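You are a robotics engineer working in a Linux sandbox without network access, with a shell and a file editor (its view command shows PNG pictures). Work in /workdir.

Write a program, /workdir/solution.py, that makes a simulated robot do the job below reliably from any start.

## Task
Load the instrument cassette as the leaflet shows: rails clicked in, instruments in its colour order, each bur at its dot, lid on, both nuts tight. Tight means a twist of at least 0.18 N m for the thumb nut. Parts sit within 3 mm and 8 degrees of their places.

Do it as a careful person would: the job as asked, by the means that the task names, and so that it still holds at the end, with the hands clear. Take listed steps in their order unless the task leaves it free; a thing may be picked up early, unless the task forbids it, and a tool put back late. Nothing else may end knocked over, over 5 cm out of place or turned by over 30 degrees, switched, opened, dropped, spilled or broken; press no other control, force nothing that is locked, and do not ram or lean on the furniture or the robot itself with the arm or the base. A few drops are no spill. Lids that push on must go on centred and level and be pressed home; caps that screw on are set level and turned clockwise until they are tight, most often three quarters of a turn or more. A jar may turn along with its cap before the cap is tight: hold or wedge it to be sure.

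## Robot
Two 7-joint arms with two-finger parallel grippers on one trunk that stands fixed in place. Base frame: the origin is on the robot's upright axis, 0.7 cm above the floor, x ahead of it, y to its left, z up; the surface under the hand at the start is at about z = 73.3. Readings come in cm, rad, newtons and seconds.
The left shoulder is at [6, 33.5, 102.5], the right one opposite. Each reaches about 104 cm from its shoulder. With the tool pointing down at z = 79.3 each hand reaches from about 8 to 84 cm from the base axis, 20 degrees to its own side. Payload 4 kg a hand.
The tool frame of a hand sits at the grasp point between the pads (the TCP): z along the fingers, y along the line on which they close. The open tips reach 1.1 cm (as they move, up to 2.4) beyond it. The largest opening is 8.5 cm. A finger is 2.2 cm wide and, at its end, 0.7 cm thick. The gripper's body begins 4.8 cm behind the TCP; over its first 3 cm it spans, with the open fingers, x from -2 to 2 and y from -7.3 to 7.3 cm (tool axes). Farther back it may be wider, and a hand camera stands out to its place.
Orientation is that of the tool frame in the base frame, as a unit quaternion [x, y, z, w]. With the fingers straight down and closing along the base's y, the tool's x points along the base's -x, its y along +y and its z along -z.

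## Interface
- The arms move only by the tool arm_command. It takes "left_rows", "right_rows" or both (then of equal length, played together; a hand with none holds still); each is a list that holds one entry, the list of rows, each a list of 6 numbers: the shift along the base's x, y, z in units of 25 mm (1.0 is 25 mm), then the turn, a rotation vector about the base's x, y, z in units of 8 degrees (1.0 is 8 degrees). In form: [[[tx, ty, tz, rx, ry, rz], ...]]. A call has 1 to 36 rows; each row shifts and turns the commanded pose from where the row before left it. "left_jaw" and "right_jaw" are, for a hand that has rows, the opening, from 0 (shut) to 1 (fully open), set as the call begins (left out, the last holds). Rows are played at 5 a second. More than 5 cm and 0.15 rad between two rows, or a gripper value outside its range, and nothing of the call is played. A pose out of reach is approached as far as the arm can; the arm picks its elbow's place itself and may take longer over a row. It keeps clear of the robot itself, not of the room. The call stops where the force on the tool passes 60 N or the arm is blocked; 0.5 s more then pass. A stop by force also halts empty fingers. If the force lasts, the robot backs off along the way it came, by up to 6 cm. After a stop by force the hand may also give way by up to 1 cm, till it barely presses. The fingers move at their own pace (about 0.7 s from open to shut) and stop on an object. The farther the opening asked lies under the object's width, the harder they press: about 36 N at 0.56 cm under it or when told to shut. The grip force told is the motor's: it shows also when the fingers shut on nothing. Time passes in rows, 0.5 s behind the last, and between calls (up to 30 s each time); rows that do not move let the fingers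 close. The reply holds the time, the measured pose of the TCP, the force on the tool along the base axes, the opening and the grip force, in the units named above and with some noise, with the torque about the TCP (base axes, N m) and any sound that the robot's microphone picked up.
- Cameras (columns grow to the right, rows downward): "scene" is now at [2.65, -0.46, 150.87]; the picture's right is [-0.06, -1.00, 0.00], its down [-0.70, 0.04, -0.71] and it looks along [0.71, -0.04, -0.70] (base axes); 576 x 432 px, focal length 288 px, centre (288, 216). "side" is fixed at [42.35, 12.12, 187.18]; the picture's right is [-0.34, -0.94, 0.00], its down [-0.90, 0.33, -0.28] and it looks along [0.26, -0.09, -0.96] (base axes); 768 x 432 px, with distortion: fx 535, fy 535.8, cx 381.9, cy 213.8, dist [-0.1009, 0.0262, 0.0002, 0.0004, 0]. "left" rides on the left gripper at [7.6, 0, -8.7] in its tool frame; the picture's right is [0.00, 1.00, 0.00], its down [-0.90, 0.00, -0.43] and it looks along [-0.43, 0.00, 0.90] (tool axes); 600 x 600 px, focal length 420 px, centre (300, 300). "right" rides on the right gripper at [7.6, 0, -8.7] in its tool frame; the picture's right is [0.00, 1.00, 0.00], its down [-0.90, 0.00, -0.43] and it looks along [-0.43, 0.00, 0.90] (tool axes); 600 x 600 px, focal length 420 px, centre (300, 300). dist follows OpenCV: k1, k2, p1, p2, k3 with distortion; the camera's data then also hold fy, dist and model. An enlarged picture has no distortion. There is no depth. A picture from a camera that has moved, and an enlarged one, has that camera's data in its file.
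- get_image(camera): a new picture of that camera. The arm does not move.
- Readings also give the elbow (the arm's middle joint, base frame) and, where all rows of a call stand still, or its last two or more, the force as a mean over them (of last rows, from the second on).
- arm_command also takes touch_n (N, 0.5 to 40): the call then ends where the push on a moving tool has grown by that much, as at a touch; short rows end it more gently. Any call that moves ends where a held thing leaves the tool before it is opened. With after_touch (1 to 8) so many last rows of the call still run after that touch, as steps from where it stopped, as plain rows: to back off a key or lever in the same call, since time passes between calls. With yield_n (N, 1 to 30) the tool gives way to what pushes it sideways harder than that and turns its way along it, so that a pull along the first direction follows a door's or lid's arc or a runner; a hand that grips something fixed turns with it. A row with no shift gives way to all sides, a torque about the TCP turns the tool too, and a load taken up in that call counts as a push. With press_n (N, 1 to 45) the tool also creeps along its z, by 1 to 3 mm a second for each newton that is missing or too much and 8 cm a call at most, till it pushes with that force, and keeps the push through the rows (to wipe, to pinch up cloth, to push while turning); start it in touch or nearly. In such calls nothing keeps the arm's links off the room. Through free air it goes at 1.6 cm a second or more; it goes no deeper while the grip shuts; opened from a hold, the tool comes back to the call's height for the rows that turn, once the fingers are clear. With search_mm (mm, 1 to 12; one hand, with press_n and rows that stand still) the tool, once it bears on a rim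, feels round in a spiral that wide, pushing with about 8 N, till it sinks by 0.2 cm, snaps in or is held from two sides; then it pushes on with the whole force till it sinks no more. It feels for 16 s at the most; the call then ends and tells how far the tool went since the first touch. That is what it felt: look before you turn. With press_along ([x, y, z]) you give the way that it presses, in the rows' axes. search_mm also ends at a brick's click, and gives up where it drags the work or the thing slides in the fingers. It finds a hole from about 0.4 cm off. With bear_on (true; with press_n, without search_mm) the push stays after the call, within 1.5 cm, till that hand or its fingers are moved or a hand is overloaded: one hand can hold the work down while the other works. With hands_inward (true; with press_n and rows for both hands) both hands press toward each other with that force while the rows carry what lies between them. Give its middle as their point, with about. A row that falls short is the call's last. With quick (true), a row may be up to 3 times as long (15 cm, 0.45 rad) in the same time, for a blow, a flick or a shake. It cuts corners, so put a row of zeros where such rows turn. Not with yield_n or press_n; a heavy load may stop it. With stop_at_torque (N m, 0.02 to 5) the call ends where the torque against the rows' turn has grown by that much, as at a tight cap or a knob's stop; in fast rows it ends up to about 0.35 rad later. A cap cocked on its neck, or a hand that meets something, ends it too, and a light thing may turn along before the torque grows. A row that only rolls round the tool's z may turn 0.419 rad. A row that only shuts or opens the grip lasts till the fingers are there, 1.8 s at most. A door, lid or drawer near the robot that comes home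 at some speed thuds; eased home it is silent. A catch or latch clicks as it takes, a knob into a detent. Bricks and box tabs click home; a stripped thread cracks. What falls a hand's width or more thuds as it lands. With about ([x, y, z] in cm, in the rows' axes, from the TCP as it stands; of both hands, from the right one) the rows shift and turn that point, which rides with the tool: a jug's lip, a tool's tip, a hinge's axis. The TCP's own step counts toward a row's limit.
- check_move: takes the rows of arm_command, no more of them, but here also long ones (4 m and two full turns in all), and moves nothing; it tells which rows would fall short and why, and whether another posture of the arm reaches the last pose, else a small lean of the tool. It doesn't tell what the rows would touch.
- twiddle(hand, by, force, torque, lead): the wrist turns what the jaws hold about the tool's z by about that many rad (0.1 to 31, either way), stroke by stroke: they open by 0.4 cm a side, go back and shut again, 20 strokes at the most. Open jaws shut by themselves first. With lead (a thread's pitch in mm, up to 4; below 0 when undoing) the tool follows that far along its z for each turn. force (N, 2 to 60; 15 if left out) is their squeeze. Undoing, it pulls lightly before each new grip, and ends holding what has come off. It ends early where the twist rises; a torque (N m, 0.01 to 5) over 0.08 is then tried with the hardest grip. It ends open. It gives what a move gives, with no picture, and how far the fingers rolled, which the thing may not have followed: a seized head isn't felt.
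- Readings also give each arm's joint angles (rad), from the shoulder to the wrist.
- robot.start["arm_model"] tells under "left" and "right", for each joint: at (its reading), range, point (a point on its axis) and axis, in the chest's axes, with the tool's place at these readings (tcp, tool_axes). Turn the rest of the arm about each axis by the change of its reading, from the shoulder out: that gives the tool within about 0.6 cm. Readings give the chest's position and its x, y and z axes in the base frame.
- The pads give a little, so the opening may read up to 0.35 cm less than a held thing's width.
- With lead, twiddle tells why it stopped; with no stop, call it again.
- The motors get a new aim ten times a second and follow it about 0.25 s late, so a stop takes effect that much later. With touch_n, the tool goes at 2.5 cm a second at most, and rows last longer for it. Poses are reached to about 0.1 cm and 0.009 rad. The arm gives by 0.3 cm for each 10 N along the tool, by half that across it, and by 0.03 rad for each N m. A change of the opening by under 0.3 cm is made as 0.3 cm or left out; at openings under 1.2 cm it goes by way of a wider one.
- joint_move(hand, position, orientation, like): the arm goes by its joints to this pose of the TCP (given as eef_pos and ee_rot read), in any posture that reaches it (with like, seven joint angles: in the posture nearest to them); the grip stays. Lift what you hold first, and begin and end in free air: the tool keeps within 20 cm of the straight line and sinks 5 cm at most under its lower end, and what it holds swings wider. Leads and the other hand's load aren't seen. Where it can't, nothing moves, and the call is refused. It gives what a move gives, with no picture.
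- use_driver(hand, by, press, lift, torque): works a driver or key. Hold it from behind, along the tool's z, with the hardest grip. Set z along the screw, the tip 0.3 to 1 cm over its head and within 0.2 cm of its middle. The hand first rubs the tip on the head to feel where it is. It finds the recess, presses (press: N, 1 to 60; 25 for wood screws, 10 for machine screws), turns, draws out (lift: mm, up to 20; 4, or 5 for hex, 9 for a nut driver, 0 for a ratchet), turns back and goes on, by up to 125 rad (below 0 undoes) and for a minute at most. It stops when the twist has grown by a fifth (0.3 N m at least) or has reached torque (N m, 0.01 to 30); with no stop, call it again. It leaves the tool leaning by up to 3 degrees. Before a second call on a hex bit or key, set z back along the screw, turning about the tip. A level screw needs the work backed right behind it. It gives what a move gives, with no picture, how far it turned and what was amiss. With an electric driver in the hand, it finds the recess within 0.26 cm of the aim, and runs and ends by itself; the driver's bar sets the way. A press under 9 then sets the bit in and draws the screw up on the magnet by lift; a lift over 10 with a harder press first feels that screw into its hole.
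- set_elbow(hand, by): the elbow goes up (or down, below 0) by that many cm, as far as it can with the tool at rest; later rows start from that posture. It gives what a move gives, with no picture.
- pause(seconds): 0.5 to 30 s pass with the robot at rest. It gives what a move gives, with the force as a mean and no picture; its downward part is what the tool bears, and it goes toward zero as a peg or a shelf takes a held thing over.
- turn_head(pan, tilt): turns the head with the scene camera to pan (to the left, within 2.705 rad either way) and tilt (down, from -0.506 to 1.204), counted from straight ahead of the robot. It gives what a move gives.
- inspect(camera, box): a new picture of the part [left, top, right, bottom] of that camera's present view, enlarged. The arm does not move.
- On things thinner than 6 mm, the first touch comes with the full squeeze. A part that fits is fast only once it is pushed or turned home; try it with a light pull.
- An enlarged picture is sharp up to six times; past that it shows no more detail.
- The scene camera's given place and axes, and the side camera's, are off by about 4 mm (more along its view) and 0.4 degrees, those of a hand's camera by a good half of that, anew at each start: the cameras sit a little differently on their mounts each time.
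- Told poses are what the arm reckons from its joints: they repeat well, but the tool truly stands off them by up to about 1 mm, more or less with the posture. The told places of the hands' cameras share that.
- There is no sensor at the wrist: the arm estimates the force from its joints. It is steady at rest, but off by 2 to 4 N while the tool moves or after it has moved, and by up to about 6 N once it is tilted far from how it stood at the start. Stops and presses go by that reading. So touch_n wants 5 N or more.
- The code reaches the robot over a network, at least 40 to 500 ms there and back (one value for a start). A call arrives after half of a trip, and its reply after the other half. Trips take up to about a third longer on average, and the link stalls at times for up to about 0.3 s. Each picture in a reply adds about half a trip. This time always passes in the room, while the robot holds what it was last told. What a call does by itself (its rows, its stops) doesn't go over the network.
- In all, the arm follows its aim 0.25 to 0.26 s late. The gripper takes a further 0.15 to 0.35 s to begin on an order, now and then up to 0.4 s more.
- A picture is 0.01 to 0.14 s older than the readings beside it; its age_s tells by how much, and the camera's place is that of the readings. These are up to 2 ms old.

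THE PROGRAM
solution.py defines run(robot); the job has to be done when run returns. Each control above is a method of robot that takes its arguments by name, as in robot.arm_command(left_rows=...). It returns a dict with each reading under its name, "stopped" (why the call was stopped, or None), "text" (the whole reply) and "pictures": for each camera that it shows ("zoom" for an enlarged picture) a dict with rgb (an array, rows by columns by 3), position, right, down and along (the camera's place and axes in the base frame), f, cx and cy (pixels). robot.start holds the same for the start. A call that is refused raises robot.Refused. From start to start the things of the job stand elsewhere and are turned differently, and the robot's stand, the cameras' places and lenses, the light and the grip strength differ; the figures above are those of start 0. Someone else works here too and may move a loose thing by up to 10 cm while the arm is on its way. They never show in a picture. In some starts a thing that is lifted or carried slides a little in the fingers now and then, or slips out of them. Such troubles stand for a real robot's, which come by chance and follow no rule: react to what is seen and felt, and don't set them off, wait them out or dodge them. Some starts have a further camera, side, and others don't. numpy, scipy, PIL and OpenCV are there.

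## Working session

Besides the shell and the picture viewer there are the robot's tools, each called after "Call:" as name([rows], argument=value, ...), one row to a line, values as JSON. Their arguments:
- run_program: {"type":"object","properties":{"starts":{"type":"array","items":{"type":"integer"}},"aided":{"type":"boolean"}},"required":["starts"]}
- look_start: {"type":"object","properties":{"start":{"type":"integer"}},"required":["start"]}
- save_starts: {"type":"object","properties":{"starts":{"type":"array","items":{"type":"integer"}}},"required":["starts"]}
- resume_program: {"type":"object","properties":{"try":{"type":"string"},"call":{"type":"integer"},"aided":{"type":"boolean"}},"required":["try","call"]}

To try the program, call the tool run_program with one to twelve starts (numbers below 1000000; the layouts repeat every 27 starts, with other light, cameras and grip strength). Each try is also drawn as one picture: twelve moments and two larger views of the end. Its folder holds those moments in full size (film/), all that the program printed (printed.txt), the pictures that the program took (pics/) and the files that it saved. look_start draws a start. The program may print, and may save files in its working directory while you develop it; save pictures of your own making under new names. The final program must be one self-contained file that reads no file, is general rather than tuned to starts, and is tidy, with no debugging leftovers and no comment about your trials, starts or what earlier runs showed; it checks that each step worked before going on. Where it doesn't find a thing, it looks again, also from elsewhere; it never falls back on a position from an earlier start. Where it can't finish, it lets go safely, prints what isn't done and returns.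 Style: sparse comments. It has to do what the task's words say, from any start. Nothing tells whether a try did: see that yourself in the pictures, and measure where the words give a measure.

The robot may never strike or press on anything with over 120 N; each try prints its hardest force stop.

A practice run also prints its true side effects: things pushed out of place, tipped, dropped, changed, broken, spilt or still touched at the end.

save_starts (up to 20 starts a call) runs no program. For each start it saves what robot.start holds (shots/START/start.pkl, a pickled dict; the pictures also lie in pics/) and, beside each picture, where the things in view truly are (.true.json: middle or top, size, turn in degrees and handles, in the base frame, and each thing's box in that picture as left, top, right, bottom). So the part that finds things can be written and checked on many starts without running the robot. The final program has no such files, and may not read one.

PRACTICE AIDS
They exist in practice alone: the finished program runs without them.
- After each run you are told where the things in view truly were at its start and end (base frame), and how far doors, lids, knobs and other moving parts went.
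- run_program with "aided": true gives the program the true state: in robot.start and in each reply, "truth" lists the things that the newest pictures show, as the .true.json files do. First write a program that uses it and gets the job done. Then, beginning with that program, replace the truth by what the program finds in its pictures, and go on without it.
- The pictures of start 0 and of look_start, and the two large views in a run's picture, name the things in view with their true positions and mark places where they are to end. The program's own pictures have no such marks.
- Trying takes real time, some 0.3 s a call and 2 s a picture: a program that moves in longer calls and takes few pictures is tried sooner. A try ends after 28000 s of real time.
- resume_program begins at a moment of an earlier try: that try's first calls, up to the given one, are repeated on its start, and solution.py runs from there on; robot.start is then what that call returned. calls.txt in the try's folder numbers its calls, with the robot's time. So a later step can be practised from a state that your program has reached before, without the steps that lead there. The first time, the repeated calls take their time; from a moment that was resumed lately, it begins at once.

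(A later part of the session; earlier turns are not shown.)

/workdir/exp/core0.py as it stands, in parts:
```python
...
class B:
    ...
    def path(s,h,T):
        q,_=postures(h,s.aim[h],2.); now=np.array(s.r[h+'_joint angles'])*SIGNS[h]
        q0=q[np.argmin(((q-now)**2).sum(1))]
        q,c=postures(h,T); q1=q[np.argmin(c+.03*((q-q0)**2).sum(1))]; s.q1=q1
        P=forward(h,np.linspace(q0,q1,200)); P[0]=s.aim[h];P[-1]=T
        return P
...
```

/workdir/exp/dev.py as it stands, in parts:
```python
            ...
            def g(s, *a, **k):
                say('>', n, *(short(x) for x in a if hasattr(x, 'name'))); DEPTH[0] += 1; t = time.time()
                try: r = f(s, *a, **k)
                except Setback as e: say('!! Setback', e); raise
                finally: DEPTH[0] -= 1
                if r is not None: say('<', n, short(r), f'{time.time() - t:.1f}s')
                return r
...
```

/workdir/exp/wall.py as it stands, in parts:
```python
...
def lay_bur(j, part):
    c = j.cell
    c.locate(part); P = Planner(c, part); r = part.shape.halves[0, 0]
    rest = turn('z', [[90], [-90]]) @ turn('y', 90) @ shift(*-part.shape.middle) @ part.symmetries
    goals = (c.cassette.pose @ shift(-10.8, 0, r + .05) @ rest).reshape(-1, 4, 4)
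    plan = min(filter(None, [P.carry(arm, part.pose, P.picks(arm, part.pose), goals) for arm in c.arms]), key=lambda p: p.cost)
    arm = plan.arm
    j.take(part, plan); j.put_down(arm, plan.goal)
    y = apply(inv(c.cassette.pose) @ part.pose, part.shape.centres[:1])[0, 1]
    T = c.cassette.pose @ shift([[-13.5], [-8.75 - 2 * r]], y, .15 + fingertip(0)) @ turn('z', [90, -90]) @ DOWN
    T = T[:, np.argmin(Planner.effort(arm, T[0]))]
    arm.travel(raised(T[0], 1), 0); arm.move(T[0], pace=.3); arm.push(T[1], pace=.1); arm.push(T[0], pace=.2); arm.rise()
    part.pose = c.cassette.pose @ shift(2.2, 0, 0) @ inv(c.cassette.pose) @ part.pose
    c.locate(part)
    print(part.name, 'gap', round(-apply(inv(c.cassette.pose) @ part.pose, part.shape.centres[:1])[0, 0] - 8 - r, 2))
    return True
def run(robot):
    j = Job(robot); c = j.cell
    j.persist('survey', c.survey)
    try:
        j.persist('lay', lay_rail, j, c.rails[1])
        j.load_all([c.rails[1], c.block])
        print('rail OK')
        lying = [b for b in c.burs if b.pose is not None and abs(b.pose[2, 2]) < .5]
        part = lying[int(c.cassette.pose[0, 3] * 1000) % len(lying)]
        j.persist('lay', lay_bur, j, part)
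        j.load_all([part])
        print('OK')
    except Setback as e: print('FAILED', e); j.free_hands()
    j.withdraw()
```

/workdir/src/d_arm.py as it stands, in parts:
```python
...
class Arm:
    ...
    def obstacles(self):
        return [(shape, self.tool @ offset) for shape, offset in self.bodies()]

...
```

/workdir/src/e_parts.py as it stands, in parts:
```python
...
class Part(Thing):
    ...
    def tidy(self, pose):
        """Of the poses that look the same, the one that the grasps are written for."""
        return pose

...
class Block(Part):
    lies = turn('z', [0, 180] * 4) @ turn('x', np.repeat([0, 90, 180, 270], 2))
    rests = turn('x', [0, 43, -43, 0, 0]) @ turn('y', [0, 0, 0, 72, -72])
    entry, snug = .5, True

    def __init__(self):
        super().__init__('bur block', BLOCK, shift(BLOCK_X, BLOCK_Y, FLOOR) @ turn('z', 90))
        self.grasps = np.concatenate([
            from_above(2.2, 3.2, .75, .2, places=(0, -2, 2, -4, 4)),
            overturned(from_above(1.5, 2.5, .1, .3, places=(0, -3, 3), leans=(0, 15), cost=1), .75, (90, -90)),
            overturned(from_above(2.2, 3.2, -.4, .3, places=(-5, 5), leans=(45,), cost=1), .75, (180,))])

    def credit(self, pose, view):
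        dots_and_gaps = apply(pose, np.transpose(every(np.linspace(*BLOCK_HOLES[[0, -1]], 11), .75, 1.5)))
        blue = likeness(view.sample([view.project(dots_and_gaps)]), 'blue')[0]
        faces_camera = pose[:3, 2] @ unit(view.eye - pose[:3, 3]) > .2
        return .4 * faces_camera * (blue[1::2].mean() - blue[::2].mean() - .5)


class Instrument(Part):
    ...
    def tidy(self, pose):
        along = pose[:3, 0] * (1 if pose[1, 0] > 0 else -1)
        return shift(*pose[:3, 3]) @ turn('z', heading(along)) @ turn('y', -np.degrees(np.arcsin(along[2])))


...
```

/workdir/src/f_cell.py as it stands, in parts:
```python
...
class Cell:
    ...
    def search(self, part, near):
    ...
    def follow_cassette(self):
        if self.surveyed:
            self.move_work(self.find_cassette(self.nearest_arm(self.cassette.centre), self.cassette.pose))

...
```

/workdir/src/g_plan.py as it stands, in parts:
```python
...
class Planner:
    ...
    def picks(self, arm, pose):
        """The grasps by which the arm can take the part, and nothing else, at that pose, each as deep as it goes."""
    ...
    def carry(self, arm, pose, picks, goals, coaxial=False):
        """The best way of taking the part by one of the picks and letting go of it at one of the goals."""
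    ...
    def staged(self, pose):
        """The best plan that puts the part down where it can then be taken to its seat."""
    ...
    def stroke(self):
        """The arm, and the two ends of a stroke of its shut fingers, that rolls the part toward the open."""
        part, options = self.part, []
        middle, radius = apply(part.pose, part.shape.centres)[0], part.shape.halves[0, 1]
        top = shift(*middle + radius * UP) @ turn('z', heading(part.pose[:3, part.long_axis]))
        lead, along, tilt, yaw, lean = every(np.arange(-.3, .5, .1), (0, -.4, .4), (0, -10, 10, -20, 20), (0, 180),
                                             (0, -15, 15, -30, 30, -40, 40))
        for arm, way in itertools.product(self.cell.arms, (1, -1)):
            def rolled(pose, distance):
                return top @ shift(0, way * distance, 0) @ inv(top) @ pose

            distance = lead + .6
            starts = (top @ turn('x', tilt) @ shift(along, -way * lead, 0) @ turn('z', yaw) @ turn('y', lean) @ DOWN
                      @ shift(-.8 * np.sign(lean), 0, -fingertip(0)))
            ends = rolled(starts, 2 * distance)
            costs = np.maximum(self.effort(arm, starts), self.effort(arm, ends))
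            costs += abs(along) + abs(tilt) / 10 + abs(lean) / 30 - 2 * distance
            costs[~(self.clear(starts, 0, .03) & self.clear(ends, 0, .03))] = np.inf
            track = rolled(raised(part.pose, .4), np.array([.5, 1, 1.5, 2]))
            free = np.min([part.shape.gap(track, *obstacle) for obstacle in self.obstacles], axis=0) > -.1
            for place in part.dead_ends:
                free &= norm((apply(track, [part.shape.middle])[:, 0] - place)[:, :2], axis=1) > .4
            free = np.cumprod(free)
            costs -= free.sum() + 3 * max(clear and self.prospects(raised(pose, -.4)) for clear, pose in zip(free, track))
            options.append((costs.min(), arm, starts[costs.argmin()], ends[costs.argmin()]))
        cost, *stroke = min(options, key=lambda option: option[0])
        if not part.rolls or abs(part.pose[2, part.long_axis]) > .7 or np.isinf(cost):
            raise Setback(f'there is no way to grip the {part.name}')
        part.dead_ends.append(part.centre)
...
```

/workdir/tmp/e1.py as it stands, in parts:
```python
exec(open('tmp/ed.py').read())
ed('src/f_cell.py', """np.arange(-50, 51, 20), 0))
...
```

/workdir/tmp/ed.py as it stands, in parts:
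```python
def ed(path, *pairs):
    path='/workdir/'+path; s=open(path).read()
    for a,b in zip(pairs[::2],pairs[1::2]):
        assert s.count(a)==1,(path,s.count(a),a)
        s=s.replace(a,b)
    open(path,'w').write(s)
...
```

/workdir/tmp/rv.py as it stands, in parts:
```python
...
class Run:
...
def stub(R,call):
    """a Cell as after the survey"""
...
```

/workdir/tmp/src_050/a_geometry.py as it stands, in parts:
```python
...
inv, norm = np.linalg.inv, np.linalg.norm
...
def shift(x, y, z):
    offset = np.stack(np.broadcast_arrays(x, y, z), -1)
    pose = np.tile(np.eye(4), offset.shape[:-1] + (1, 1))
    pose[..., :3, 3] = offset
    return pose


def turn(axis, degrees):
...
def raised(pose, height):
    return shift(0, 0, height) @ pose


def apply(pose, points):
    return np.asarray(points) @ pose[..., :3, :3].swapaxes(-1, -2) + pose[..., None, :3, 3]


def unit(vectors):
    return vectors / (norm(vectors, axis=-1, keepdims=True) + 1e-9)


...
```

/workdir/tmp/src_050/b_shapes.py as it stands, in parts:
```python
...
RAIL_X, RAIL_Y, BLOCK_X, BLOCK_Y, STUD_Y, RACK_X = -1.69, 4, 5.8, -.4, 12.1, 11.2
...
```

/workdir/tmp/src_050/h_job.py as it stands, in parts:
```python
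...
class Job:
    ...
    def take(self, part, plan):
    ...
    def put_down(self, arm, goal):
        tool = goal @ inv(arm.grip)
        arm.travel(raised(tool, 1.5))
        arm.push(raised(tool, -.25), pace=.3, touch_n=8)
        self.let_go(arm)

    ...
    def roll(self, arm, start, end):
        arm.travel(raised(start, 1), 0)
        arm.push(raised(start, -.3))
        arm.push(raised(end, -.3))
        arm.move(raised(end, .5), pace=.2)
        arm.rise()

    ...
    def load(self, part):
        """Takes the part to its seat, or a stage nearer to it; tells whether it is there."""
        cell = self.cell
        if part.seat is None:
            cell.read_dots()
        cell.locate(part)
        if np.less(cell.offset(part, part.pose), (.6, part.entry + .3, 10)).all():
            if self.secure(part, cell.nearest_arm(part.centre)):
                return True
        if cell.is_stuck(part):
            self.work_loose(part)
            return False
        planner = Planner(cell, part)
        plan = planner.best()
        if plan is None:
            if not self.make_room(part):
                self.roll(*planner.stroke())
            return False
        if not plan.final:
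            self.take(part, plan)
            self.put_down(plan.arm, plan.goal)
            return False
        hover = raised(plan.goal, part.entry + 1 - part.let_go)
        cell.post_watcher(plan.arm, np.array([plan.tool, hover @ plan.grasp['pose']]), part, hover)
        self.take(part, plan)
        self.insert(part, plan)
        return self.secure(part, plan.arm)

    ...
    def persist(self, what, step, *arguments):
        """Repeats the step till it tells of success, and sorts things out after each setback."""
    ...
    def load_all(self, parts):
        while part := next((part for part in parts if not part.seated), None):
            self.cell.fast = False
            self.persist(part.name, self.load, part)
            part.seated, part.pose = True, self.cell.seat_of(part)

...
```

Call:
run_program(starts=[0,2,5,7,23,25], aided=true)

```text
start 0: the program ran to its end; ended at 780 s after 380 calls; force stops 0; side effects: none; picture: runs/051_start0/film.png
truly, at the start (base frame, cm): instrument cassette middle [67.0, 2.4, 75.1], turned -99.0 degrees; tapered bur middle [76.6, -24.4, 74.6], turned 36.0 degrees; diamond bur middle [77.2, -46.1, 73.8], turned 73.0 degrees; ceramic bur middle [75.1, -36.7, 74.5], turned -53.0 degrees; coarse sanding bur middle [79.4, -27.2, 75.9], turned -97.0 degrees; fine sanding bur middle [80.5, -18.8, 75.9], turned -97.0 degrees; polishing bur middle [76.1, -30.8, 74.6], turned -137.0 degrees; bur block middle [62.7, -40.6, 74.9], turned -158.0 degrees; blunt probe middle [65.5, -24.0, 75.3], turned -97.0 degrees; small curette middle [73.4, -25.0, 75.3], turned -97.0 degrees; groove file middle [57.6, -23.0, 75.3], turned -97.0 degrees; edge lifter middle [69.5, -24.5, 75.3], turned -97.0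 degrees; packing spatula middle [61.5, -23.5, 75.3], turned -97.0 degrees; cassette lid middle [78.6, 34.8, 76.7], turned -97.0 degrees; silicone rail middle [63.2, 40.3, 75.0], turned -7.0 degrees; silicone rail middle [68.0, 39.7, 75.0], turned -7.0 degrees
truly, at the end (base frame, cm): instrument cassette middle [68.4, 2.0, 75.1], turned -99.0 degrees; tapered bur middle [76.6, -24.4, 74.7], turned 36.0 degrees; diamond bur middle [77.2, -46.1, 73.8], turned 73.0 degrees; ceramic bur middle [75.1, -36.7, 74.5], turned -53.0 degrees; coarse sanding bur middle [79.4, -27.2, 75.9], turned -97.0 degrees; fine sanding bur middle [80.5, -18.8, 75.9], turned -97.0 degrees; polishing bur middle [69.1, -2.3, 74.3], turned -99.0 degrees; bur block middle [74.0, 0.7, 74.6], turned -99.0 degrees; blunt probe middle [65.5, -24.0, 75.3], turned -97.0 degrees; small curette middle [73.4, -25.0, 75.3], turned -97.0 degrees; groove file middle [57.6, -23.0, 75.3], turned -97.0 degrees; edge lifter middle [69.5, -24.5, 75.3], turned -97.0 degrees; packing spatula middle [61.5, -23.5, 75.3], turned -97.0 degrees; cassette lid middle [78.6, 34.8, 76.7], turned -97.0 degrees; silicone rail middle [67.4, 6.3, 74.7], turned -99.0 degrees; silicone rail middle [68.0, 39.7, 75.0], turned -7.0 degrees
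rail at [-0.82  8.29  0.66] up [ 0.  1. -0.]
bur block: stopped in row 3 (right hand): the arm was blocked (hand on something outside)
rail OK
black bur gap -0.09
black bur: the bur block is not in sight
black bur: the fingers did not close on the black bur
black bur: the fingers did not close on the black bur
black bur: the fingers did not close on the black bur
black bur: the fingers did not close on the black bur
black bur: the fingers did not close on the black bur
black bur: the fingers did not close on the black bur
black bur: the fingers did not close on the black bur
black bur: the fingers did not close on the black bur
black bur: the fingers did not close on the black bur
FAILED no success with the black bur

start 2: the program ran to its end; ended at 451 s after 230 calls; force stops 0; side effects: none; picture: runs/051_start2/film.png
truly, at the start (base frame, cm): instrument cassette middle [53.9, 2.6, 75.4], turned -88.0 degrees; tapered bur middle [76.6, -21.2, 74.1], turned 19.0 degrees; diamond bur middle [71.5, -41.6, 74.9], turned 177.0 degrees; ceramic bur middle [70.1, -34.7, 74.7], turned 44.0 degrees; coarse sanding bur middle [71.1, -27.5, 75.0], turned 180.0 degrees; fine sanding bur middle [73.4, -20.4, 76.1], turned -90.0 degrees; polishing bur middle [75.9, -31.8, 74.9], turned -150.0 degrees; bur block middle [61.3, -44.7, 75.1], turned 38.0 degrees; blunt probe middle [59.3, -27.5, 75.6], turned -90.0 degrees; small curette middle [67.3, -27.4, 75.6], turned -90.0 degrees; groove file middle [51.3, -27.5, 75.6], turned -90.0 degrees; edge lifter middle [63.3, -27.4, 75.6], turned -90.0 degrees; packing spatula middle [55.3, -27.5, 75.6], turned -90.0 degrees; cassette lid middle [67.0, 33.5, 76.9], turned -90.0 degrees; silicone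 rail middle [46.6, 38.6, 74.8], turned -179.0 degrees; silicone rail middle [55.8, 36.9, 75.3], turned 0.0 degrees
truly, at the end (base frame, cm): instrument cassette middle [53.9, 2.6, 75.4], turned -88.0 degrees; tapered bur middle [76.6, -21.2, 74.1], turned 19.0 degrees; diamond bur middle [71.5, -41.6, 74.9], turned 177.0 degrees; ceramic bur middle [70.1, -34.7, 74.7], turned 44.0 degrees; coarse sanding bur middle [71.1, -27.5, 75.0], turned 180.0 degrees; fine sanding bur middle [73.4, -20.4, 76.1], turned -90.0 degrees; polishing bur middle [75.9, -31.8, 74.9], turned -150.0 degrees; bur block middle [59.7, 2.4, 74.8], turned -88.0 degrees; blunt probe middle [59.3, -27.5, 75.6], turned -90.0 degrees; small curette middle [67.3, -27.4, 75.6], turned -90.0 degrees; groove file middle [51.3, -27.5, 75.6], turned -90.0 degrees; edge lifter middle [63.3, -27.4, 75.6], turned -90.0 degrees; packing spatula middle [55.3, -27.5, 75.6], turned -90.0 degrees; cassette lid middle [67.0, 33.5, 76.9], turned -90.0 degrees; silicone rail middle [52.0, 6.5, 75.0], turned 92.0 degrees; silicone rail middle [55.8, 36.9, 75.3], turned 0.0 degrees
rail at [-1.05  8.26  1.1 ] up [0. 1. 0.]
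rail OK
lay: min() iterable argument is empty
lay: min() iterable argument is empty
lay: min() iterable argument is empty
lay: min() iterable argument is empty
lay: min() iterable argument is empty
lay: min() iterable argument is empty
lay: min() iterable argument is empty
lay: min() iterable argument is empty
lay: min() iterable argument is empty
lay: min() iterable argument is empty
lay: min() iterable argument is empty
lay: min() iterable argument is empty
lay: min() iterable argument is empty
lay: min() iterable argument is empty
lay: min() iterable argument is empty
FAILED no success with the lay

start 5: the program ran to its end; ended at 369 s after 201 calls; force stops 0; side effects: none; picture: runs/051_start5/film.png
truly, at the start (base frame, cm): instrument cassette middle [62.8, -0.3, 75.5], turned -110.0 degrees; tapered bur middle [71.9, -27.4, 75.0], turned 169.0 degrees; diamond bur middle [72.2, -44.5, 76.2], turned -100.0 degrees; ceramic bur middle [74.7, -39.9, 74.9], turned 8.0 degrees; coarse sanding bur middle [71.3, -32.2, 75.1], turned 48.0 degrees; fine sanding bur middle [71.9, -23.1, 75.0], turned -36.0 degrees; polishing bur middle [71.7, -36.7, 75.0], turned -25.0 degrees; bur block middle [58.1, -41.9, 75.2], turned -10.0 degrees; blunt probe middle [60.5, -28.3, 75.7], turned -100.0 degrees; small curette middle [68.4, -29.6, 75.7], turned -100.0 degrees; groove file middle [52.6, -27.0, 75.7], turned -100.0 degrees; edge lifter middle [64.4, -29.0, 75.7], turned -100.0 degrees; packing spatula middle [56.5, -27.6, 75.7], turned -100.0 degrees; cassette lid middle [73.6, 30.3, 77.0], turned -98.0 degrees; silicone rail middle [52.4, 34.2, 74.8], turned 172.0 degrees; silicone rail middle [63.0, 35.3, 75.4], turned -8.0 degrees
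truly, at the end (base frame, cm): instrument cassette middle [62.8, -0.3, 75.5], turned -110.0 degrees; tapered bur middle [70.2, 2.6, 76.3], turned 93.0 degrees; diamond bur middle [72.2, -44.5, 76.2], turned -100.0 degrees; ceramic bur middle [74.7, -39.9, 74.9], turned 8.0 degrees; coarse sanding bur middle [71.3, -32.2, 75.1], turned 48.0 degrees; fine sanding bur middle [71.9, -23.1, 75.0], turned -36.0 degrees; polishing bur middle [71.7, -36.7, 75.0], turned -25.0 degrees; bur block middle [68.1, -2.6, 74.9], turned -110.0 degrees; blunt probe middle [60.5, -28.3, 75.7], turned -100.0 degrees; small curette middle [68.4, -29.6, 75.7], turned -100.0 degrees; groove file middle [52.6, -27.0, 75.7], turned -100.0 degrees; edge lifter middle [64.4, -29.0, 75.7], turned -100.0 degrees; packing spatula middle [56.5, -27.6, 75.7], turned -100.0 degrees; cassette lid middle [73.6, 30.3, 77.0], turned -98.0 degrees; silicone rail middle [62.6, 4.1, 75.1], turned 70.0 degrees; silicone rail middle [63.0, 35.3, 75.4], turned -8.0 degrees
rail at [-0.96  8.27  1.12] up [-0.  1.  0.]
rail OK
grey bur gap 0.76
OK

start 7: the program ran to its end; ended at 527 s after 259 calls; force stops 0; side effects: none; picture: runs/051_start7/film.png
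truly, at the start (base frame, cm): instrument cassette middle [64.0, 6.9, 76.3], turned -102.0 degrees; tapered bur middle [80.1, -21.8, 77.1], turned -93.0 degrees; diamond bur middle [79.0, -42.5, 75.0], turned -108.0 degrees; ceramic bur middle [79.3, -34.4, 77.1], turned -93.0 degrees; coarse sanding bur middle [75.9, -21.3, 76.0], turned -2.0 degrees; fine sanding bur middle [81.1, -13.0, 75.1], turned -105.0 degrees; polishing bur middle [79.6, -30.2, 77.1], turned -93.0 degrees; bur block middle [65.5, -39.8, 76.1], turned -14.0 degrees; blunt probe middle [65.7, -23.8, 76.5], turned -93.0 degrees; small curette middle [73.7, -24.2, 76.5], turned -93.0 degrees; groove file middle [57.7, -23.3, 76.5], turned -93.0 degrees; edge lifter middle [69.7, -24.0, 76.5], turned -93.0 degrees; packing spatula middle [61.7, -23.5, 76.5], turned -93.0 degrees; cassette lid middle [78.6, 39.2, 77.9], turned -93.0 degrees; silicone rail middle [55.7, 49.8, 75.1], turned 162.0 degrees; silicone rail middle [65.6, 47.3, 75.9], turned -167.0 degrees
truly, at the end (base frame, cm): instrument cassette middle [65.5, 6.6, 76.3], turned -102.0 degrees; diamond bur middle [71.8, 8.5, 77.1], turned -43.0 degrees; coarse sanding bur middle [75.9, -21.3, 76.0], turned -2.0 degrees; fine sanding bur middle [81.1, -13.0, 75.1], turned -105.0 degrees; bur block middle [71.0, 5.0, 75.8], turned -102.0 degrees; blunt probe middle [65.7, -23.8, 76.5], turned -93.0 degrees; small curette middle [73.7, -24.2, 76.5], turned -93.0 degrees; groove file middle [57.7, -23.3, 76.5], turned -93.0 degrees; edge lifter middle [69.7, -24.0, 76.5], turned -93.0 degrees; packing spatula middle [61.7, -23.5, 76.5], turned -93.0 degrees; cassette lid middle [78.6, 39.2, 77.9], turned -93.0 degrees; silicone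 rail middle [64.6, 10.8, 75.9], turned 78.0 degrees; silicone rail middle [65.6, 47.3, 75.9], turned -167.0 degrees; thumb nut middle [62.0, 30.2, 77.3], turned 177.0 degrees; thumb nut middle [67.0, 29.9, 77.3], turned 177.0 degrees; cassette left board middle [73.4, 39.5, 75.4], turned -93.0 degrees
rail at [-0.96  7.96  0.66] up [0. 1. 0.]
bur block: stopped in row 3 (right hand): the arm was blocked (hand on something outside)
rail OK
lay: min() iterable argument is empty
gold bur gap -0.08
gold bur: the bur block is not in sight
OK

start 23: the program ran to its end; ended at 447 s after 219 calls; force stops 0; side effects: none; picture: runs/051_start23/film.png
truly, at the start (base frame, cm): instrument cassette middle [60.1, -0.7, 75.7], turned -90.0 degrees; tapered bur middle [79.3, -22.7, 76.4], turned -88.0 degrees; diamond bur middle [78.8, -41.3, 76.4], turned -128.0 degrees; ceramic bur middle [79.8, -35.3, 76.4], turned -88.0 degrees; coarse sanding bur middle [77.1, -27.8, 75.3], turned -155.0 degrees; fine sanding bur middle [80.2, -13.3, 74.4], turned 104.0 degrees; polishing bur middle [76.4, -32.3, 75.2], turned 159.0 degrees; bur block middle [65.6, -39.8, 75.4], turned 2.0 degrees; blunt probe middle [65.2, -26.0, 75.9], turned -88.0 degrees; small curette middle [73.2, -25.7, 75.9], turned -88.0 degrees; groove file middle [57.2, -26.3, 75.9], turned -88.0 degrees; edge lifter middle [69.2, -25.8, 75.9], turned -88.0 degrees; packing spatula middle [61.2, -26.1, 75.9], turned -88.0 degrees; cassette lid middle [68.9, 38.9, 77.2], turned -89.0 degrees; silicone rail middle [45.2, 46.4, 74.5], turned 42.0 degrees; silicone rail middle [54.7, 43.8, 75.3], turned 11.0 degrees
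truly, at the end (base frame, cm): instrument cassette middle [60.1, -0.7, 75.7], turned -90.0 degrees; coarse sanding bur middle [77.0, -27.8, 75.3], turned -155.0 degrees; fine sanding bur middle [80.2, -13.3, 74.4], turned 104.0 degrees; polishing bur middle [65.9, -6.1, 76.4], turned -104.0 degrees; bur block middle [65.9, -1.1, 75.1], turned -90.0 degrees; blunt probe middle [65.2, -26.0, 75.9], turned -88.0 degrees; small curette middle [73.2, -25.7, 75.9], turned -88.0 degrees; groove file middle [57.2, -26.3, 75.9], turned -88.0 degrees; edge lifter middle [69.2, -25.8, 75.9], turned -88.0 degrees; packing spatula middle [61.2, -26.1, 75.9], turned -88.0 degrees; cassette lid middle [68.9, 38.9, 77.2], turned -89.0 degrees; silicone rail middle [58.4, 3.3, 75.3], turned 90.0 degrees; silicone rail middle [54.7, 43.8, 75.3], turned 11.0 degrees; thumb nut middle [53.1, 28.6, 76.7], turned -179.0 degrees; thumb nut middle [58.1, 28.7, 76.7], turned -179.0 degrees; cassette left board middle [63.7, 38.8, 74.8], turned -89.0 degrees
rail at [-0.93  7.82  1.16] up [0. 1. 0.]
rail OK
black bur gap -0.08
black bur: there is no way to grip the black bur
OK

start 25: the program ran to its end; ended at 416 s after 227 calls; force stops 0; side effects: none; picture: runs/051_start25/film.png
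truly, at the start (base frame, cm): instrument cassette middle [65.2, 1.0, 76.2], turned -80.0 degrees; tapered bur middle [80.0, -26.7, 76.9], turned -91.0 degrees; diamond bur middle [74.7, -45.8, 75.7], turned -80.0 degrees; ceramic bur middle [78.0, -41.3, 75.6], turned 179.0 degrees; coarse sanding bur middle [77.7, -30.9, 75.8], turned 169.0 degrees; fine sanding bur middle [77.9, -22.7, 75.7], turned -171.0 degrees; polishing bur middle [79.9, -35.1, 77.0], turned -91.0 degrees; bur block middle [65.4, -43.0, 75.9], turned -1.0 degrees; blunt probe middle [65.8, -29.2, 76.4], turned -91.0 degrees; small curette middle [73.8, -29.4, 76.4], turned -91.0 degrees; groove file middle [57.8, -29.1, 76.4], turned -91.0 degrees; edge lifter middle [69.8, -29.3, 76.4], turned -91.0 degrees; packing spatula middle [61.8, -29.1, 76.4], turned -91.0 degrees; cassette lid middle [72.8, 31.5, 77.7], turned -90.0 degrees; silicone rail middle [52.0, 35.2, 75.0], turned 5.0 degrees; silicone rail middle [61.6, 34.9, 76.1], turned 0.0 degrees
truly, at the end (base frame, cm): instrument cassette middle [65.2, 1.0, 76.2], turned -80.0 degrees; diamond bur middle [74.7, -45.8, 75.7], turned -80.0 degrees; ceramic bur middle [78.0, -41.3, 75.6], turned 179.0 degrees; coarse sanding bur middle [77.7, -30.9, 75.8], turned 169.0 degrees; fine sanding bur middle [77.9, -22.7, 75.7], turned -171.0 degrees; bur block middle [71.0, 1.6, 75.6], turned -80.0 degrees; blunt probe middle [65.8, -29.2, 76.4], turned -91.0 degrees; small curette middle [73.8, -29.4, 76.4], turned -91.0 degrees; groove file middle [57.8, -29.1, 76.4], turned -91.0 degrees; edge lifter middle [69.8, -29.3, 76.4], turned -91.0 degrees; packing spatula middle [61.8, -29.1, 76.4], turned -91.0 degrees; cassette lid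 middle [72.8, 31.5, 77.7], turned -90.0 degrees; silicone rail middle [62.9, 4.7, 75.8], turned 100.0 degrees; silicone rail middle [61.6, 34.9, 76.1], turned 0.0 degrees; thumb nut middle [56.9, 21.4, 77.2], turned -180.0 degrees; thumb nut middle [61.9, 21.4, 77.2], turned -180.0 degrees
rail at [-0.98  7.86  1.06] up [0. 1. 0.]
rail OK
lay: min() iterable argument is empty
lay: min() iterable argument is empty
lay: min() iterable argument is empty
lay: min() iterable argument is empty
lay: min() iterable argument is empty
lay: min() iterable argument is empty
lay: min() iterable argument is empty
lay: min() iterable argument is empty
lay: min() iterable argument is empty
lay: min() iterable argument is empty
lay: min() iterable argument is empty
lay: min() iterable argument is empty
lay: min() iterable argument is empty
lay: min() iterable argument is empty
lay: min() iterable argument is empty
FAILED no success with the lay
```

```bash
cd /workdir; n=$(grep -n "black bur gap" runs/051_start0/out.txt | head -1 | cut -d: -f1); echo $n; grep -n "Setback\|> roll\|> set_aside\|> take\|> insert\|> put_down" runs/051_start0/out.txt | cut -c1-110 | sed -n 8,26p; awk '/bur block is not in sight/{p=1} p' runs/051_start0/out.txt | grep -v '~fit\|offset' | sed 's/  */ /g' | cut -c1-170 | head -48
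```

```text
587:   !! Setback stopped in row 3 (right hand): the arm was blocked (hand on something outside)
588:  !! Setback stopped in row 3 (right hand): the arm was blocked (hand on something outside)
663: > take black bur
670: > put_down right
780:  > roll left
821:  > roll left
871:  > roll left
909:  > take black bur
916:  > put_down left
947:  > take black bur
954:  > insert black bur
975:     !! Setback the bur block is not in sight
976:    !! Setback the bur block is not in sight
977:   !! Setback the bur block is not in sight
978:  !! Setback the bur block is not in sight
1023:  > take black bur
1029:   !! Setback the fingers did not close on the black bur
1030:  !! Setback the fingers did not close on the black bur
1071:  > take black bur
 !! Setback the bur block is not in sight
 !! Setback the bur block is not in sight
 !! Setback the bur block is not in sight
 !! Setback the bur block is not in sight
 > free_hands
 #227 424s l rows=9 jaw=1.00 [61.23 3.89 92.92] F [-1.7 1. 2.1] w 8.53 0.0 stops so far: 1
 grid634 V73 <68.46 2.06 73.26 |-0.0 0.1 -9.1> d<2.12 -0.19 0.10 |-0.0 0.1 0.1>
 #229 426s l rows=4 jaw=1.00 [63.28 3.45 93.02] F [-3.9 0.6 1.5] w 8.53 0.1 stops so far: 1
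 grid635 V74 <68.47 2.07 73.27 |0.0 0.1 -9.1> d<0.01 0.02 0.01 |0.0 0.1 -0.0>
 > load black bur
 > examine black bur
 #231 429s r rows=13 jaw=1.00 [69.97 -8.69 87.81] F [ 1.3 -0.9 0. ] w 8.48 0.0 stops so far: 1
 #234 434s l rows=16 [ 37.97 48.02 100.49] F [-1.9 0.9 -0.2] w 8.53 0.1 stops so far: 1
 #235 436s r rows=6 [70.25 2.27 87.83] F [-0.5 0.7 0.9] w 8.48 0.0 stops so far: 1
 < examine True 11.9s
 > best
 < best Plan(right c2.8 w1.0 g<-2.31 -0.00 3.15 |180.0 -54.0 0.0> t<68.06 -1.77 76.66 |180.0 33.3 164.1> to<71.21 -4.85 77.62 |180.0 -54.0 20.9>) 0.5s
 > post_watcher right black bur
 #237 441s l rows=15 jaw=1.00 [74.44 17.96 94.93] F [-1.6 4.8 1.5] w 8.53 0.1 stops so far: 1
 > take black bur
 #238 445s r rows=17 jaw=0.41 [68.03 -1.75 79.16] F [1.8 1. 2.5] w 3.51 0.0 stops so far: 1
 #240 447s r rows=5 jaw=0.24 [68.09 -1.79 78.24] F [1.3 0.9 4.1] w 2.0 0.1 stops so far: 1
 #241 449s r rows=7 touch_n=8 [68.07 -1.89 76.5 ] F [0.7 0.2 3.9] w 2.0 0.0 stops so far: 1
 #242 450s r rows=3 jaw=0.00 [68.07 -1.93 76.51] F [ 0.1 -1.9 5.7] w 1.84 34.2 stops so far: 1
 !! Setback the fingers did not close on the black bur
 !! Setback the fingers did not close on the black bur
 > free_hands
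 #243 452s r rows=3 jaw=0.26 [68.07 -1.75 76.53] F [1. 0.3 4.5] w 2.19 0.5 stops so far: 1
 #244 454s r rows=8 [68.12 -1.85 84. ] F [ 0.4 -0.2 2.2] w 2.19 0.1 stops so far: 1
 #245 460s r rows=27 [ 38.01 -47.97 100.41] F [ 1.5 -0.1 0.4] w 2.19 0.0 stops so far: 1
 #246 463s l rows=11 jaw=1.00 [63.29 3.43 93.08] F [-2.5 2.5 1.4] w 8.53 0.2 stops so far: 1
 grid658 V79 <68.46 2.07 73.27 |0.0 0.1 -9.1> d<-0.01 -0.00 0.00 |0.0 0.1 0.0>
 > load black bur
 > examine black bur
 #248 467s l rows=16 [ 37.96 47.97 100.47] F [-2.1 0.4 2. ] w 8.53 0.1 stops so far: 1
 #249 470s r rows=16 jaw=1.00 [64.7 -4.86 86.08] F [ 0. -0.5 1. ] w 8.53 0.0 stops so far: 1
 #251 473s r rows=6 [67.76 5.67 86.05] F [ 1.6 -0.5 0.8] w 8.53 0.1 stops so far: 1
 < examine True 10.3s
 > best
 < best Plan(left c3.2 w1.0 g<-2.31 0.00 3.12 |180.0 -54.0 0.0> t<67.87 -1.71 76.65 |180.0 39.4 165.6> to<73.12 -1.73 77.60 |180.0 -54.0 -84.1>) 0.5s
 > post_watcher left black bur
 #253 477s r rows=10 jaw=1.00 [ 73.02 -20.59 89.28] F [ 1.8 -2.5 0.7] w 8.53 0.0 stops so far: 1
 > take black bur
 #254 482s l rows=24 jaw=0.41 [67.79 -1.69 79.15] F [-1.9 1.9 3.5] w 3.51 0.2 stops so far: 1
 #256 484s l rows=5 jaw=0.24 [67.57 -1.51 78.09] F [-2.8 1.9 3.8] w 2.05 0.1 stops so far: 1
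 #257 486s l rows=7 touch_n=8 [67.53 -1.64 76.36] F [-4.2 2.5 5.5] w 2.05 0.2 stops so far: 1
 #258 488s l rows=3 jaw=0.00 [67.49 -1.7 76.41] F [-3.8 2.1 5.1] w 1.89 33.4 stops so far: 1
 !! Setback the fingers did not close on the black bur
```

```bash
cd /workdir; sed -n 672,976p runs/051_start0/out.txt | grep -v '~fit\|offset\|views_of' | sed 's/  */ /g; s/stops so far.*//' | cut -c1-150 | awk 'NR>5' | head -95
```

```text
 #146 250s r rows=9 jaw=0.00 [53.38 3.42 76.73] F [1.1 0.3 1.2] w 0.0 29.0 
 #147 252s r rows=5 [53.42 3.51 75.84] F [0.7 0.6 2.6] w 0.0 29.0 
 #148 260s r rows=36 [56.98 2.84 75.77] F [-1.8 0.1 1.5] w 0.0 29.0 
 #149 261s r rows=3 [57.01 2.79 75.81] F [-6.3 -0.3 2.7] w 0.0 28.9 
 #150 265s r rows=20 [53.67 3.34 75.82] F [1.2 0. 1. ] w 0.0 29.2 
 #151 268s r rows=8 [53.64 3.31 83.8 ] F [0.5 1.1 0.1] w 0.0 29.0 
 > examine black bur
 #152 272s r rows=18 [ 38.04 -48.06 100.51] F [0.5 1.1 0.5] w 0.0 28.8 
 #153 275s l rows=14 jaw=1.00 [54.65 7.44 85.62] F [-2.5 0.1 1.1] w 8.53 0.0 
 #155 278s l rows=6 [43.78 6.39 85.59] F [-0.8 1.5 0.5] w 8.53 0.0 
 < examine True 14.5s
 > load black bur
 > read_dots
 #157 284s r rows=17 jaw=1.00 [67.92 -1.67 88.25] F [ 0.4 -0.6 0.2] w 8.48 0.1 
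 > examine black bur
 #159 288s r rows=17 [ 37.98 -48.03 100.4 ] F [ 1.2 0. -0.4] w 8.48 0.1 
 #160 290s l rows=6 jaw=1.00 [53.95 6.3 85.65] F [-1.9 0.3 -0.4] w 8.53 0.1 
 #162 292s l rows=5 [46.1 7.67 85.64] F [1.8 0.5 0. ] w 8.53 0.0 
 < examine True 10.5s
 > best
 > make_room black bur
 < make_room False 0.0s
 > stroke
 < stroke [left,<58.08 2.76 76.78 |-180.0 0.0 -99.6>,<60.05 2.42 76.78 |-180.0 0.0 -99.6>] 5.8s
 > roll left
 #164 302s l rows=13 jaw=0.00 [58.05 2.76 77.78] F [-1.5 1.9 0.7] w 0.0 28.6 
 #165 305s l rows=8 [58.07 2.7 76.89] F [-4.5 1.6 9.1] w 0.0 29.1 
 #166 308s l rows=12 [59.61 2.23 76.92] F [-13.1 3.9 11.4] w 0.0 28.5 
 #167 309s l rows=6 [59.76 2.32 77.03] F [-7. 1. -1.2] w 0.0 28.9 
 #168 311s l rows=7 [60.07 2.34 83.95] F [-1. 0.7 0.3] w 0.0 28.6 
 < load False 43.6s
 > load black bur
 > examine black bur
 #169 313s l rows=6 jaw=1.00 [58.62 9.07 85.75] F [-1.1 0.2 0.9] w 8.53 0.1 
 #171 316s l rows=6 [47.76 10.7 85.66] F [-0.4 2.6 1.8] w 8.53 0.0 
 < examine True 6.0s
 > best
 > make_room black bur
 < make_room False 0.0s
 > stroke
 < stroke [left,<58.10 2.69 76.78 |-180.0 0.0 -98.4>,<57.50 2.78 76.78 |180.0 0.0 -98.4>] 4.9s
 > roll left
 #173 324s l rows=8 jaw=0.00 [58.12 2.67 77.83] F [-2.3 0.9 0.6] w 0.0 28.7 
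 #174 326s l rows=8 [58.22 2.68 76.67] F [-3. 0.4 4.4] w 0.0 29.2 
 #175 328s l rows=5 [57.53 2.79 76.63] F [-2.5 2.7 3. ] w 0.0 28.3 
 #176 330s l rows=6 [57.52 2.79 77.28] F [-2. 2.4 -2.3] w 0.0 28.7 
 #177 332s l rows=7 [57.5 2.81 83.78] F [-3.2 0.7 -0.3] w 0.0 29.3 
 < load False 27.2s
 > load black bur
 > examine black bur
 #178 334s l rows=9 jaw=1.00 [55.88 8.25 85.7 ] F [-1.9 1.2 0.7] w 8.48 0.0 
 #180 337s l rows=6 [45.04 9.94 85.66] F [-0.6 0.7 1.2] w 8.48 0.1 
 < examine True 7.2s
 > best
 > make_room black bur
 < make_room False 0.0s
 > stroke
 < stroke [left,<58.04 2.73 76.79 |-180.0 0.0 -99.1>,<57.05 2.89 76.79 |-180.0 0.0 -99.1>] 5.2s
 > roll left
 #182 347s l rows=10 jaw=0.00 [58.06 2.71 77.87] F [-1.9 0.3 1.3] w 0.0 25.7 
 #183 349s l rows=8 [58.12 2.68 76.67] F [-2.2 1.2 5.1] w 0.0 25.8 
 #184 351s l rows=7 [57.1 2.85 76.65] F [-1. -0.5 2.4] w 0.0 25.9 
 #185 353s l rows=6 [57.07 2.89 77.27] F [-1.7 2.3 -1.3] w 0.0 25.9 
 #186 355s l rows=7 [57.11 2.9 83.81] F [-2.4 0.4 1.1] w 0.0 26.1 
 < load False 28.8s
 > load black bur
 > examine black bur
 #187 357s l rows=9 jaw=1.00 [55.62 8.32 85.65] F [-1.3 -1. 1.2] w 8.48 0.2 
 #189 360s l rows=6 [44.7 10.14 85.69] F [-1.1 0.8 1.7] w 8.48 0.1 
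 < examine True 7.6s
 > best
 < best Plan(left c7.2 w3.5 g<-1.88 -0.50 1.77 |90.0 0.0 90.0> t<57.36 3.81 75.81 |-178.7 0.0 -8.7> to<49.70 2.32 75.83 |180.0 0.0 0.0>) 5.0s
 > take black bur
 #191 368s l rows=11 jaw=0.51 [57.35 3.77 78.26] F [-1.2 0.8 1. ] w 4.29 0.1 
 #193 370s l rows=5 jaw=0.51 [57.51 3.89 77.2 ] F [-1.7 1. 2.2] w 4.29 0.0 
 #194 372s l rows=7 touch_n=8 [57.49 3.95 75.57] F [-2.1 1.1 3.1] w 4.29 0.0 
 #195 374s l rows=4 jaw=0.00 [57.49 3.9 75.65] F [-1.9 1.1 3.5] w 3.51 36.0 
 #196 375s l rows=6 [57.5 3.96 77.28] F [-1.8 0.7 -0.2] w 3.51 35.8 
 > put_down left
 #197 378s l rows=10 [49.66 2.25 77.27] F [-0.9 0. 3.1] w 3.51 36.0 
 #198 380s l rows=7 touch_n=8 [49.73 2.39 75.67] F [-3.4 3.4 4.9] w 3.51 35.8 
 #199 381s l rows=3 jaw=0.46 [49.75 2.37 75.57] F [-2.8 1.7 4.4] w 3.92 0.2 
 #200 383s l rows=6 [49.67 2.38 77.5 ] F [-1.3 0.3 1.4] w 3.92 0.1 
 #201 385s l rows=7 [49.68 2.33 83.63] F [-0.5 0.2 -1.4] w 3.92 0.0 
 < load False 36.9s
 > load black bur
 > examine black bur
 #202 387s l rows=8 jaw=1.00 [45.56 5.14 85.67] F [-2. 0.9 0. ] w 8.53 0.1 
 #204 390s l rows=6 [56.56 5.33 85.64] F [-2.9 2.3 0.7] w 8.53 0.1 
 < examine True 5.4s
 > best
 < best Plan(left c1.7 w1.0 g<-2.09 0.00 3.14 |180.0 -54.0 0.0> t<50.13 0.97 76.00 |180.0 35.6 -89.1> to<69.91 -2.93 77.59 |180.0 -54.0 -24.0>) 0.6s
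 > post_watcher left black bur
 #206 394s r rows=14 jaw=1.00 [ 71.76 -24.14 96.84] F [ 1.1 -0.4 -0.3] w 8.48 0.1 
 > take black bur
```

```bash
cd /workdir; sed -n 954,976p runs/051_start0/out.txt | sed 's/  */ /g; s/stops so far.*//' | cut -c1-170; python3 - <<'E'
import pickle,glob,numpy as np
S=[]
for d in glob.glob('/workdir/runs/049_start*')+glob.glob('/workdir/runs/045_start*'):
    try: F=pickle.load(open(d+'/fits.pkl','rb'))
    except Exception: continue
    S+=[f['out'][1] for f in F if f.get('spread')==(.2, .2, .15, .3, .3, .5)]
print(len(S),np.percentile(S,[0,.5,1,2,5,10,50]).round(2))
E
for s in 7 23; do grep -h "< stroke\|> roll" -A3 runs/051_start$s/out.txt | grep "stroke\|rows" | sed 's/  */ /g; s/stops so far.*//' | cut -c1-130; done
```

```text
 > insert black bur
 ~fit628 blue [V67] [<72.72 1.02 73.79 |0.1 -0.1 80.7>,0.22]
 #214 410s l rows=21 [69.92 -2.91 79.4 ] F [-4. 2.8 6.1] w 1.0 36.0 rel 0.01 -0.01 2.16 |0.2 0.0 -105.3 
 > measure_grip left
 > views_of black bur left
 ~fit629 blue [V68] [<72.05 1.26 73.66 |0.0 -0.0 80.9>,0.69]
 ~fit630 blue [V70] [<72.11 1.44 73.73 |0.0 0.1 81.0>,0.22]
 < views_of [V69] 1.9s
 ~fit631 black [V69] [<71.92 -3.86 75.85 |-0.6 0.8 -24.7>,0.95]
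 #218 412s l rows=4 [69.26 -2.67 79.24] F [-1.9 2.1 4.8] w 1.0 35.6 rel -0.05 -0.05 1.75 |0.1 0.1 -105.0 
 #219 413s l rows=3 [69.25 -2.52 78.91] F [-3.6 2.6 6.1] w 1.0 35.9 rel 0.10 -0.01 1.42 |0.0 0.1 -105.0 
 #220 415s l rows=8 [69.23 -2.64 78.14] F [-2.8 2.3 5. ] w 1.0 35.8 rel -0.02 -0.01 0.65 |0.0 0.1 -105.0 
 #221 416s l rows=4 [69.26 -2.64 77.81] F [-3. 2.7 5.5] w 1.0 35.7 rel -0.02 -0.04 0.32 |0.0 0.1 -105.0 
 #222 418s l rows=3 jaw=0.16 [69.25 -2.63 77.81] F [-2.8 3.2 5.2] w 1.35 0.1 
 #223 420s l rows=6 [69.22 -2.64 79.86] F [-2. 3.4 4.1] w 1.35 0.0 
 #224 421s l rows=5 [69.22 -2.68 83.7 ] F [-2.2 2.7 1.4] w 1.35 0.0 
 > secure black bur left
 > check black bur left
 > views_of black bur left
 ~fit632 blue [V71] [<72.09 1.52 73.73 |0.0 -0.0 80.8>,0.42]
 ~fit633 blue [V72] [<72.10 1.44 73.72 |0.0 0.1 80.8>,0.21]
 !! Setback the bur block is not in sight
 !! Setback the bur block is not in sight
983 [0.   0.72 0.75 0.81 0.87 0.9  0.97]
 < stroke [left,<55.20 7.77 78.05 |-180.0 0.0 -102.4>,<57.16 7.34 78.05 |-180.0 0.0 -102.4>] 6.0s
 #171 344s l rows=14 jaw=0.00 [55.2 7.81 79.1 ] F [ 1.2 -2. -3.4] w 0.0 33.1 
 #172 346s l rows=8 [55.26 7.74 78.14] F [ 0.4 -3. 7.5] w 0.0 33.7 
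 #173 349s l rows=12 [56.69 7.3 78.17] F [-10.7 1. 11.7] w 0.0 33.2 
 < stroke [left,<54.51 7.99 77.81 |-160.0 0.0 -102.4>,<53.92 8.11 77.81 |-160.0 0.0 -102.4>] 6.0s
 #180 369s l rows=12 jaw=0.00 [54.46 7.95 78.85] F [ 1.7 -4.8 -1.8] w 0.0 32.5 
 #181 371s l rows=8 [54.49 7.96 77.63] F [ 2.9 -1. 3.2] w 0.0 32.3 
 #182 373s l rows=5 [53.9 8.09 77.54] F [ 2.1 -1.9 1.2] w 0.0 32.2 
 < stroke [left,<55.16 7.81 78.06 |-180.0 0.0 -102.5>,<54.19 8.02 78.06 |-180.0 0.0 -102.5>] 5.0s
 #189 394s l rows=14 jaw=0.00 [55.14 7.83 79.04] F [ 1.3 -1.2 -1.3] w 0.0 33.1 
 #190 396s l rows=8 [55.17 7.8 77.89] F [ 1.2 -1.8 2.5] w 0.0 32.7 
 #191 398s l rows=7 [54.12 8. 77.83] F [ 0.4 -3.1 2.1] w 0.0 33.2 
 < stroke [right,<50.87 0.34 77.21 |-170.0 0.0 -89.6>,<50.27 0.33 77.21 |-170.0 0.0 -89.6>] 6.4s
 #162 327s r rows=29 jaw=0.00 [50.84 0.31 78.22] F [0.1 0.5 0.7] w 0.0 34.4 
 #163 330s r rows=8 [50.89 0.4 77.26] F [-2.5 -1. 7.4] w 0.0 34.4 
 #164 331s r rows=5 [50.19 0.4 76.94] F [-2.1 -0.9 3.8] w 0.0 34.3 
 < stroke [right,<50.83 0.29 77.20 |-170.0 0.0 -89.8>,<50.03 0.29 77.20 |-170.0 0.0 -89.8>] 5.9s
 #171 352s r rows=9 jaw=0.00 [50.81 0.26 78.26] F [0.4 0.4 2. ] w 0.0 27.8 
 #172 354s r rows=8 [50.88 0.32 77.26] F [-2.1 -1.4 9.1] w 0.0 27.8 
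 #173 356s r rows=6 [49.95 0.31 77. ] F [-0.1 -0.3 4.3] w 0.0 27.3 
```

```bash
cd /workdir; python3 - <<'E'
exec(open('tmp/ed.py').read())
ed('src/g_plan.py',
"""np.arange(-.3, .5, .1)""","""np.arange(-.5, .5, .1)""",
"""            free = np.min([part.shape.gap(track, *obstacle) for obstacle in self.obstacles], axis=0) > -.1
""","""            gaps = np.min([part.shape.gap(track, *obstacle) for obstacle in self.obstacles], axis=0)
            if gaps[0] < -.3:
                costs += np.inf
            free = gaps > -.1
""")
ed('src/h_job.py',
"""                self.roll(*planner.stroke())
""","""                self.roll(*planner.stroke())
                cell.follow_cassette()
""")
ed('src/e_parts.py',"""    entry, snug = .5, True
""","""    entry, force, snug = .5, 25, True
""")
ed('exp/wall.py',
"""        j.persist('lay', lay_rail, j, c.rails[1])
        j.load_all([c.rails[1], c.block])
        print('rail OK')
""","""        j.load_all([c.block])
""",
"""    plan = min(filter(None, [P.carry(arm, part.pose, P.picks(arm, part.pose), goals) for arm in c.arms]), key=lambda p: p.cost)
""","""    plan = min(filter(None, [P.carry(arm, part.pose, P.picks(arm, part.pose), goals) for arm in c.arms]), key=lambda p: p.cost, default=None)
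    if plan is None:
        plan = P.staged(part.pose)
        if plan is None: j.roll(*P.stroke())
        else: j.take(part, plan); j.put_down(plan.arm, plan.goal)
        return False
""",
"shift(-10.8, 0, r + .05)","shift(-11.3, 0, r + .1)","[[-13.5], [-8.75 - 2 * r]]","[[-14], [-8.9 - 2 * r]]","shift(2.2, 0, 0)","shift(2.6, 0, 0)")
E
grep -c "> roll" runs/049_start*/out.txt runs/045_start*/out.txt | grep -v ":0"; cat > tmp/inbox3.py <<'E'
exec(open('/workdir/tmp/rv.py').read())
R=Run('049_start213'); c=stub(R,40); c.leaflet.pose=None
for part in (c.burs[1],c.burs[3]):
  r=part.shape.halves[0,0]
  for base,x0,z0,name in ((c.cassette.pose,-8,0,'wall'),(c.boards[1].pose,RACK_X-1.1,.8,'rack')):
    out=[]
    for gap,dz,yaw in itertools.product((.1,-.1,-.2,-.35),(0,.2),(90,98)):
        part.pose=base@shift(x0-r-gap,3.5,z0+r+dz)@turn('z',yaw)@turn('y',90)@shift(*-part.shape.centres[0]); part.dead_ends=[]
        try: a,s,e=Planner(c,part).stroke(); out.append(f'{(inv(base)@e-inv(base)@s)[0,3]:.1f}')
        except Setback: out.append('none')
    print(part.name,name,*out)
E
python3 tmp/inbox3.py; ./build.sh exp/wall.py
```

```text
runs/049_start205/out.txt:3
runs/049_start213/out.txt:2
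runs/049_start214/out.txt:5
runs/049_start217/out.txt:2
runs/049_start218/out.txt:1
runs/049_start219/out.txt:1
runs/049_start221/out.txt:3
runs/049_start222/out.txt:1
runs/049_start224/out.txt:1
runs/045_start30/out.txt:1
runs/045_start39/out.txt:3
runs/045_start44/out.txt:3
runs/045_start47/out.txt:2
runs/045_start69/out.txt:13
runs/045_start70/out.txt:2
runs/045_start76/out.txt:2
runs/045_start78/out.txt:1
gold bur wall -0.8 -0.6 -0.8 -0.6 -0.4 -0.2 -0.4 -0.2 -0.2 -0.2 -0.2 -0.2 none none none none
gold bur rack -2.0 -0.6 -2.0 -2.0 -0.4 -0.2 -2.0 -2.0 -0.2 -0.2 -2.0 -2.0 none none -2.0 -2.0
brown bur wall -1.2 -0.8 -1.2 -2.0 -0.8 -0.4 -0.8 -0.4 -0.6 -0.2 -0.6 -0.2 -0.2 -0.2 -0.2 -0.2
brown bur rack -2.0 -2.0 -2.0 -2.0 none -2.0 none -2.0 none none none none none none none none
lint ok
```

```bash
cd /workdir; cat > tmp/rolls.py <<'E'
exec(open('/workdir/tmp/rv.py').read())
import re
tot=0
for d in sorted(glob.glob('runs/04[5-9]_start*')):
    if not os.path.exists(d+'/out.txt'): continue
    L=open(d+'/out.txt').read().split('\n'); R=None; part=None
    for i,l in enumerate(L):
        m=re.search(r'> load (\w+ \w+)',l)
        if m: name=m.group(1)
        if '< stroke [' not in l: continue
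        s,e=[np.array(x.split(),float) for x in re.findall(r'<([-\d. ]+)\|',l)]
        rows=[x for x in L[i:i+12] if re.search(r'#\d+ .* rows',x)]
        k=[j for j,x in enumerate(rows) if 'jaw=0.00' in x]
        if not k: continue
        call=int(re.search(r'#(\d+)',rows[k[0]]).group(1)); F=[np.array(re.search(r'F \[(.*?)\]',rows[k[0]+j]).group(1).split(),float) for j in (0,2)]
        R=R or Run(d[5:]); c=stub(R,call); c.leaflet.pose=None
        for p in c.burs:
            fs=[f for f in R.F if 'shape' in f and f['shape'][0][0]==p.colour and f['call']<call and f['out'][1]>.74]
            if fs:
                fs=[f for f in fs if f['call']==fs[-1]['call']]; p.pose=p.tidy(max(fs,key=lambda f:f['out'][1])['out'][0])
        p=next((p for p in c.burs if p.name==name),None)
        if p is None: continue
        u=unit(e-s); g=[min(p.shape.gap((shift(*w*.5*u)@raised(p.pose,.4))[None],*o)[0] for o in c.obstacles(p)) for w in (1,-1)]
        tot+=1
        if g[0]<-.1 or norm((F[1]-F[0])[:2])>6: print(d[5:],call,name,np.round(g,2),round(norm((F[1]-F[0])[:2]),1),apply(inv(c.boards[1].pose),[p.centre])[0])
print(tot)
E
python3 tmp/rolls.py 2>&1 | tail -20
```

```text
49
```

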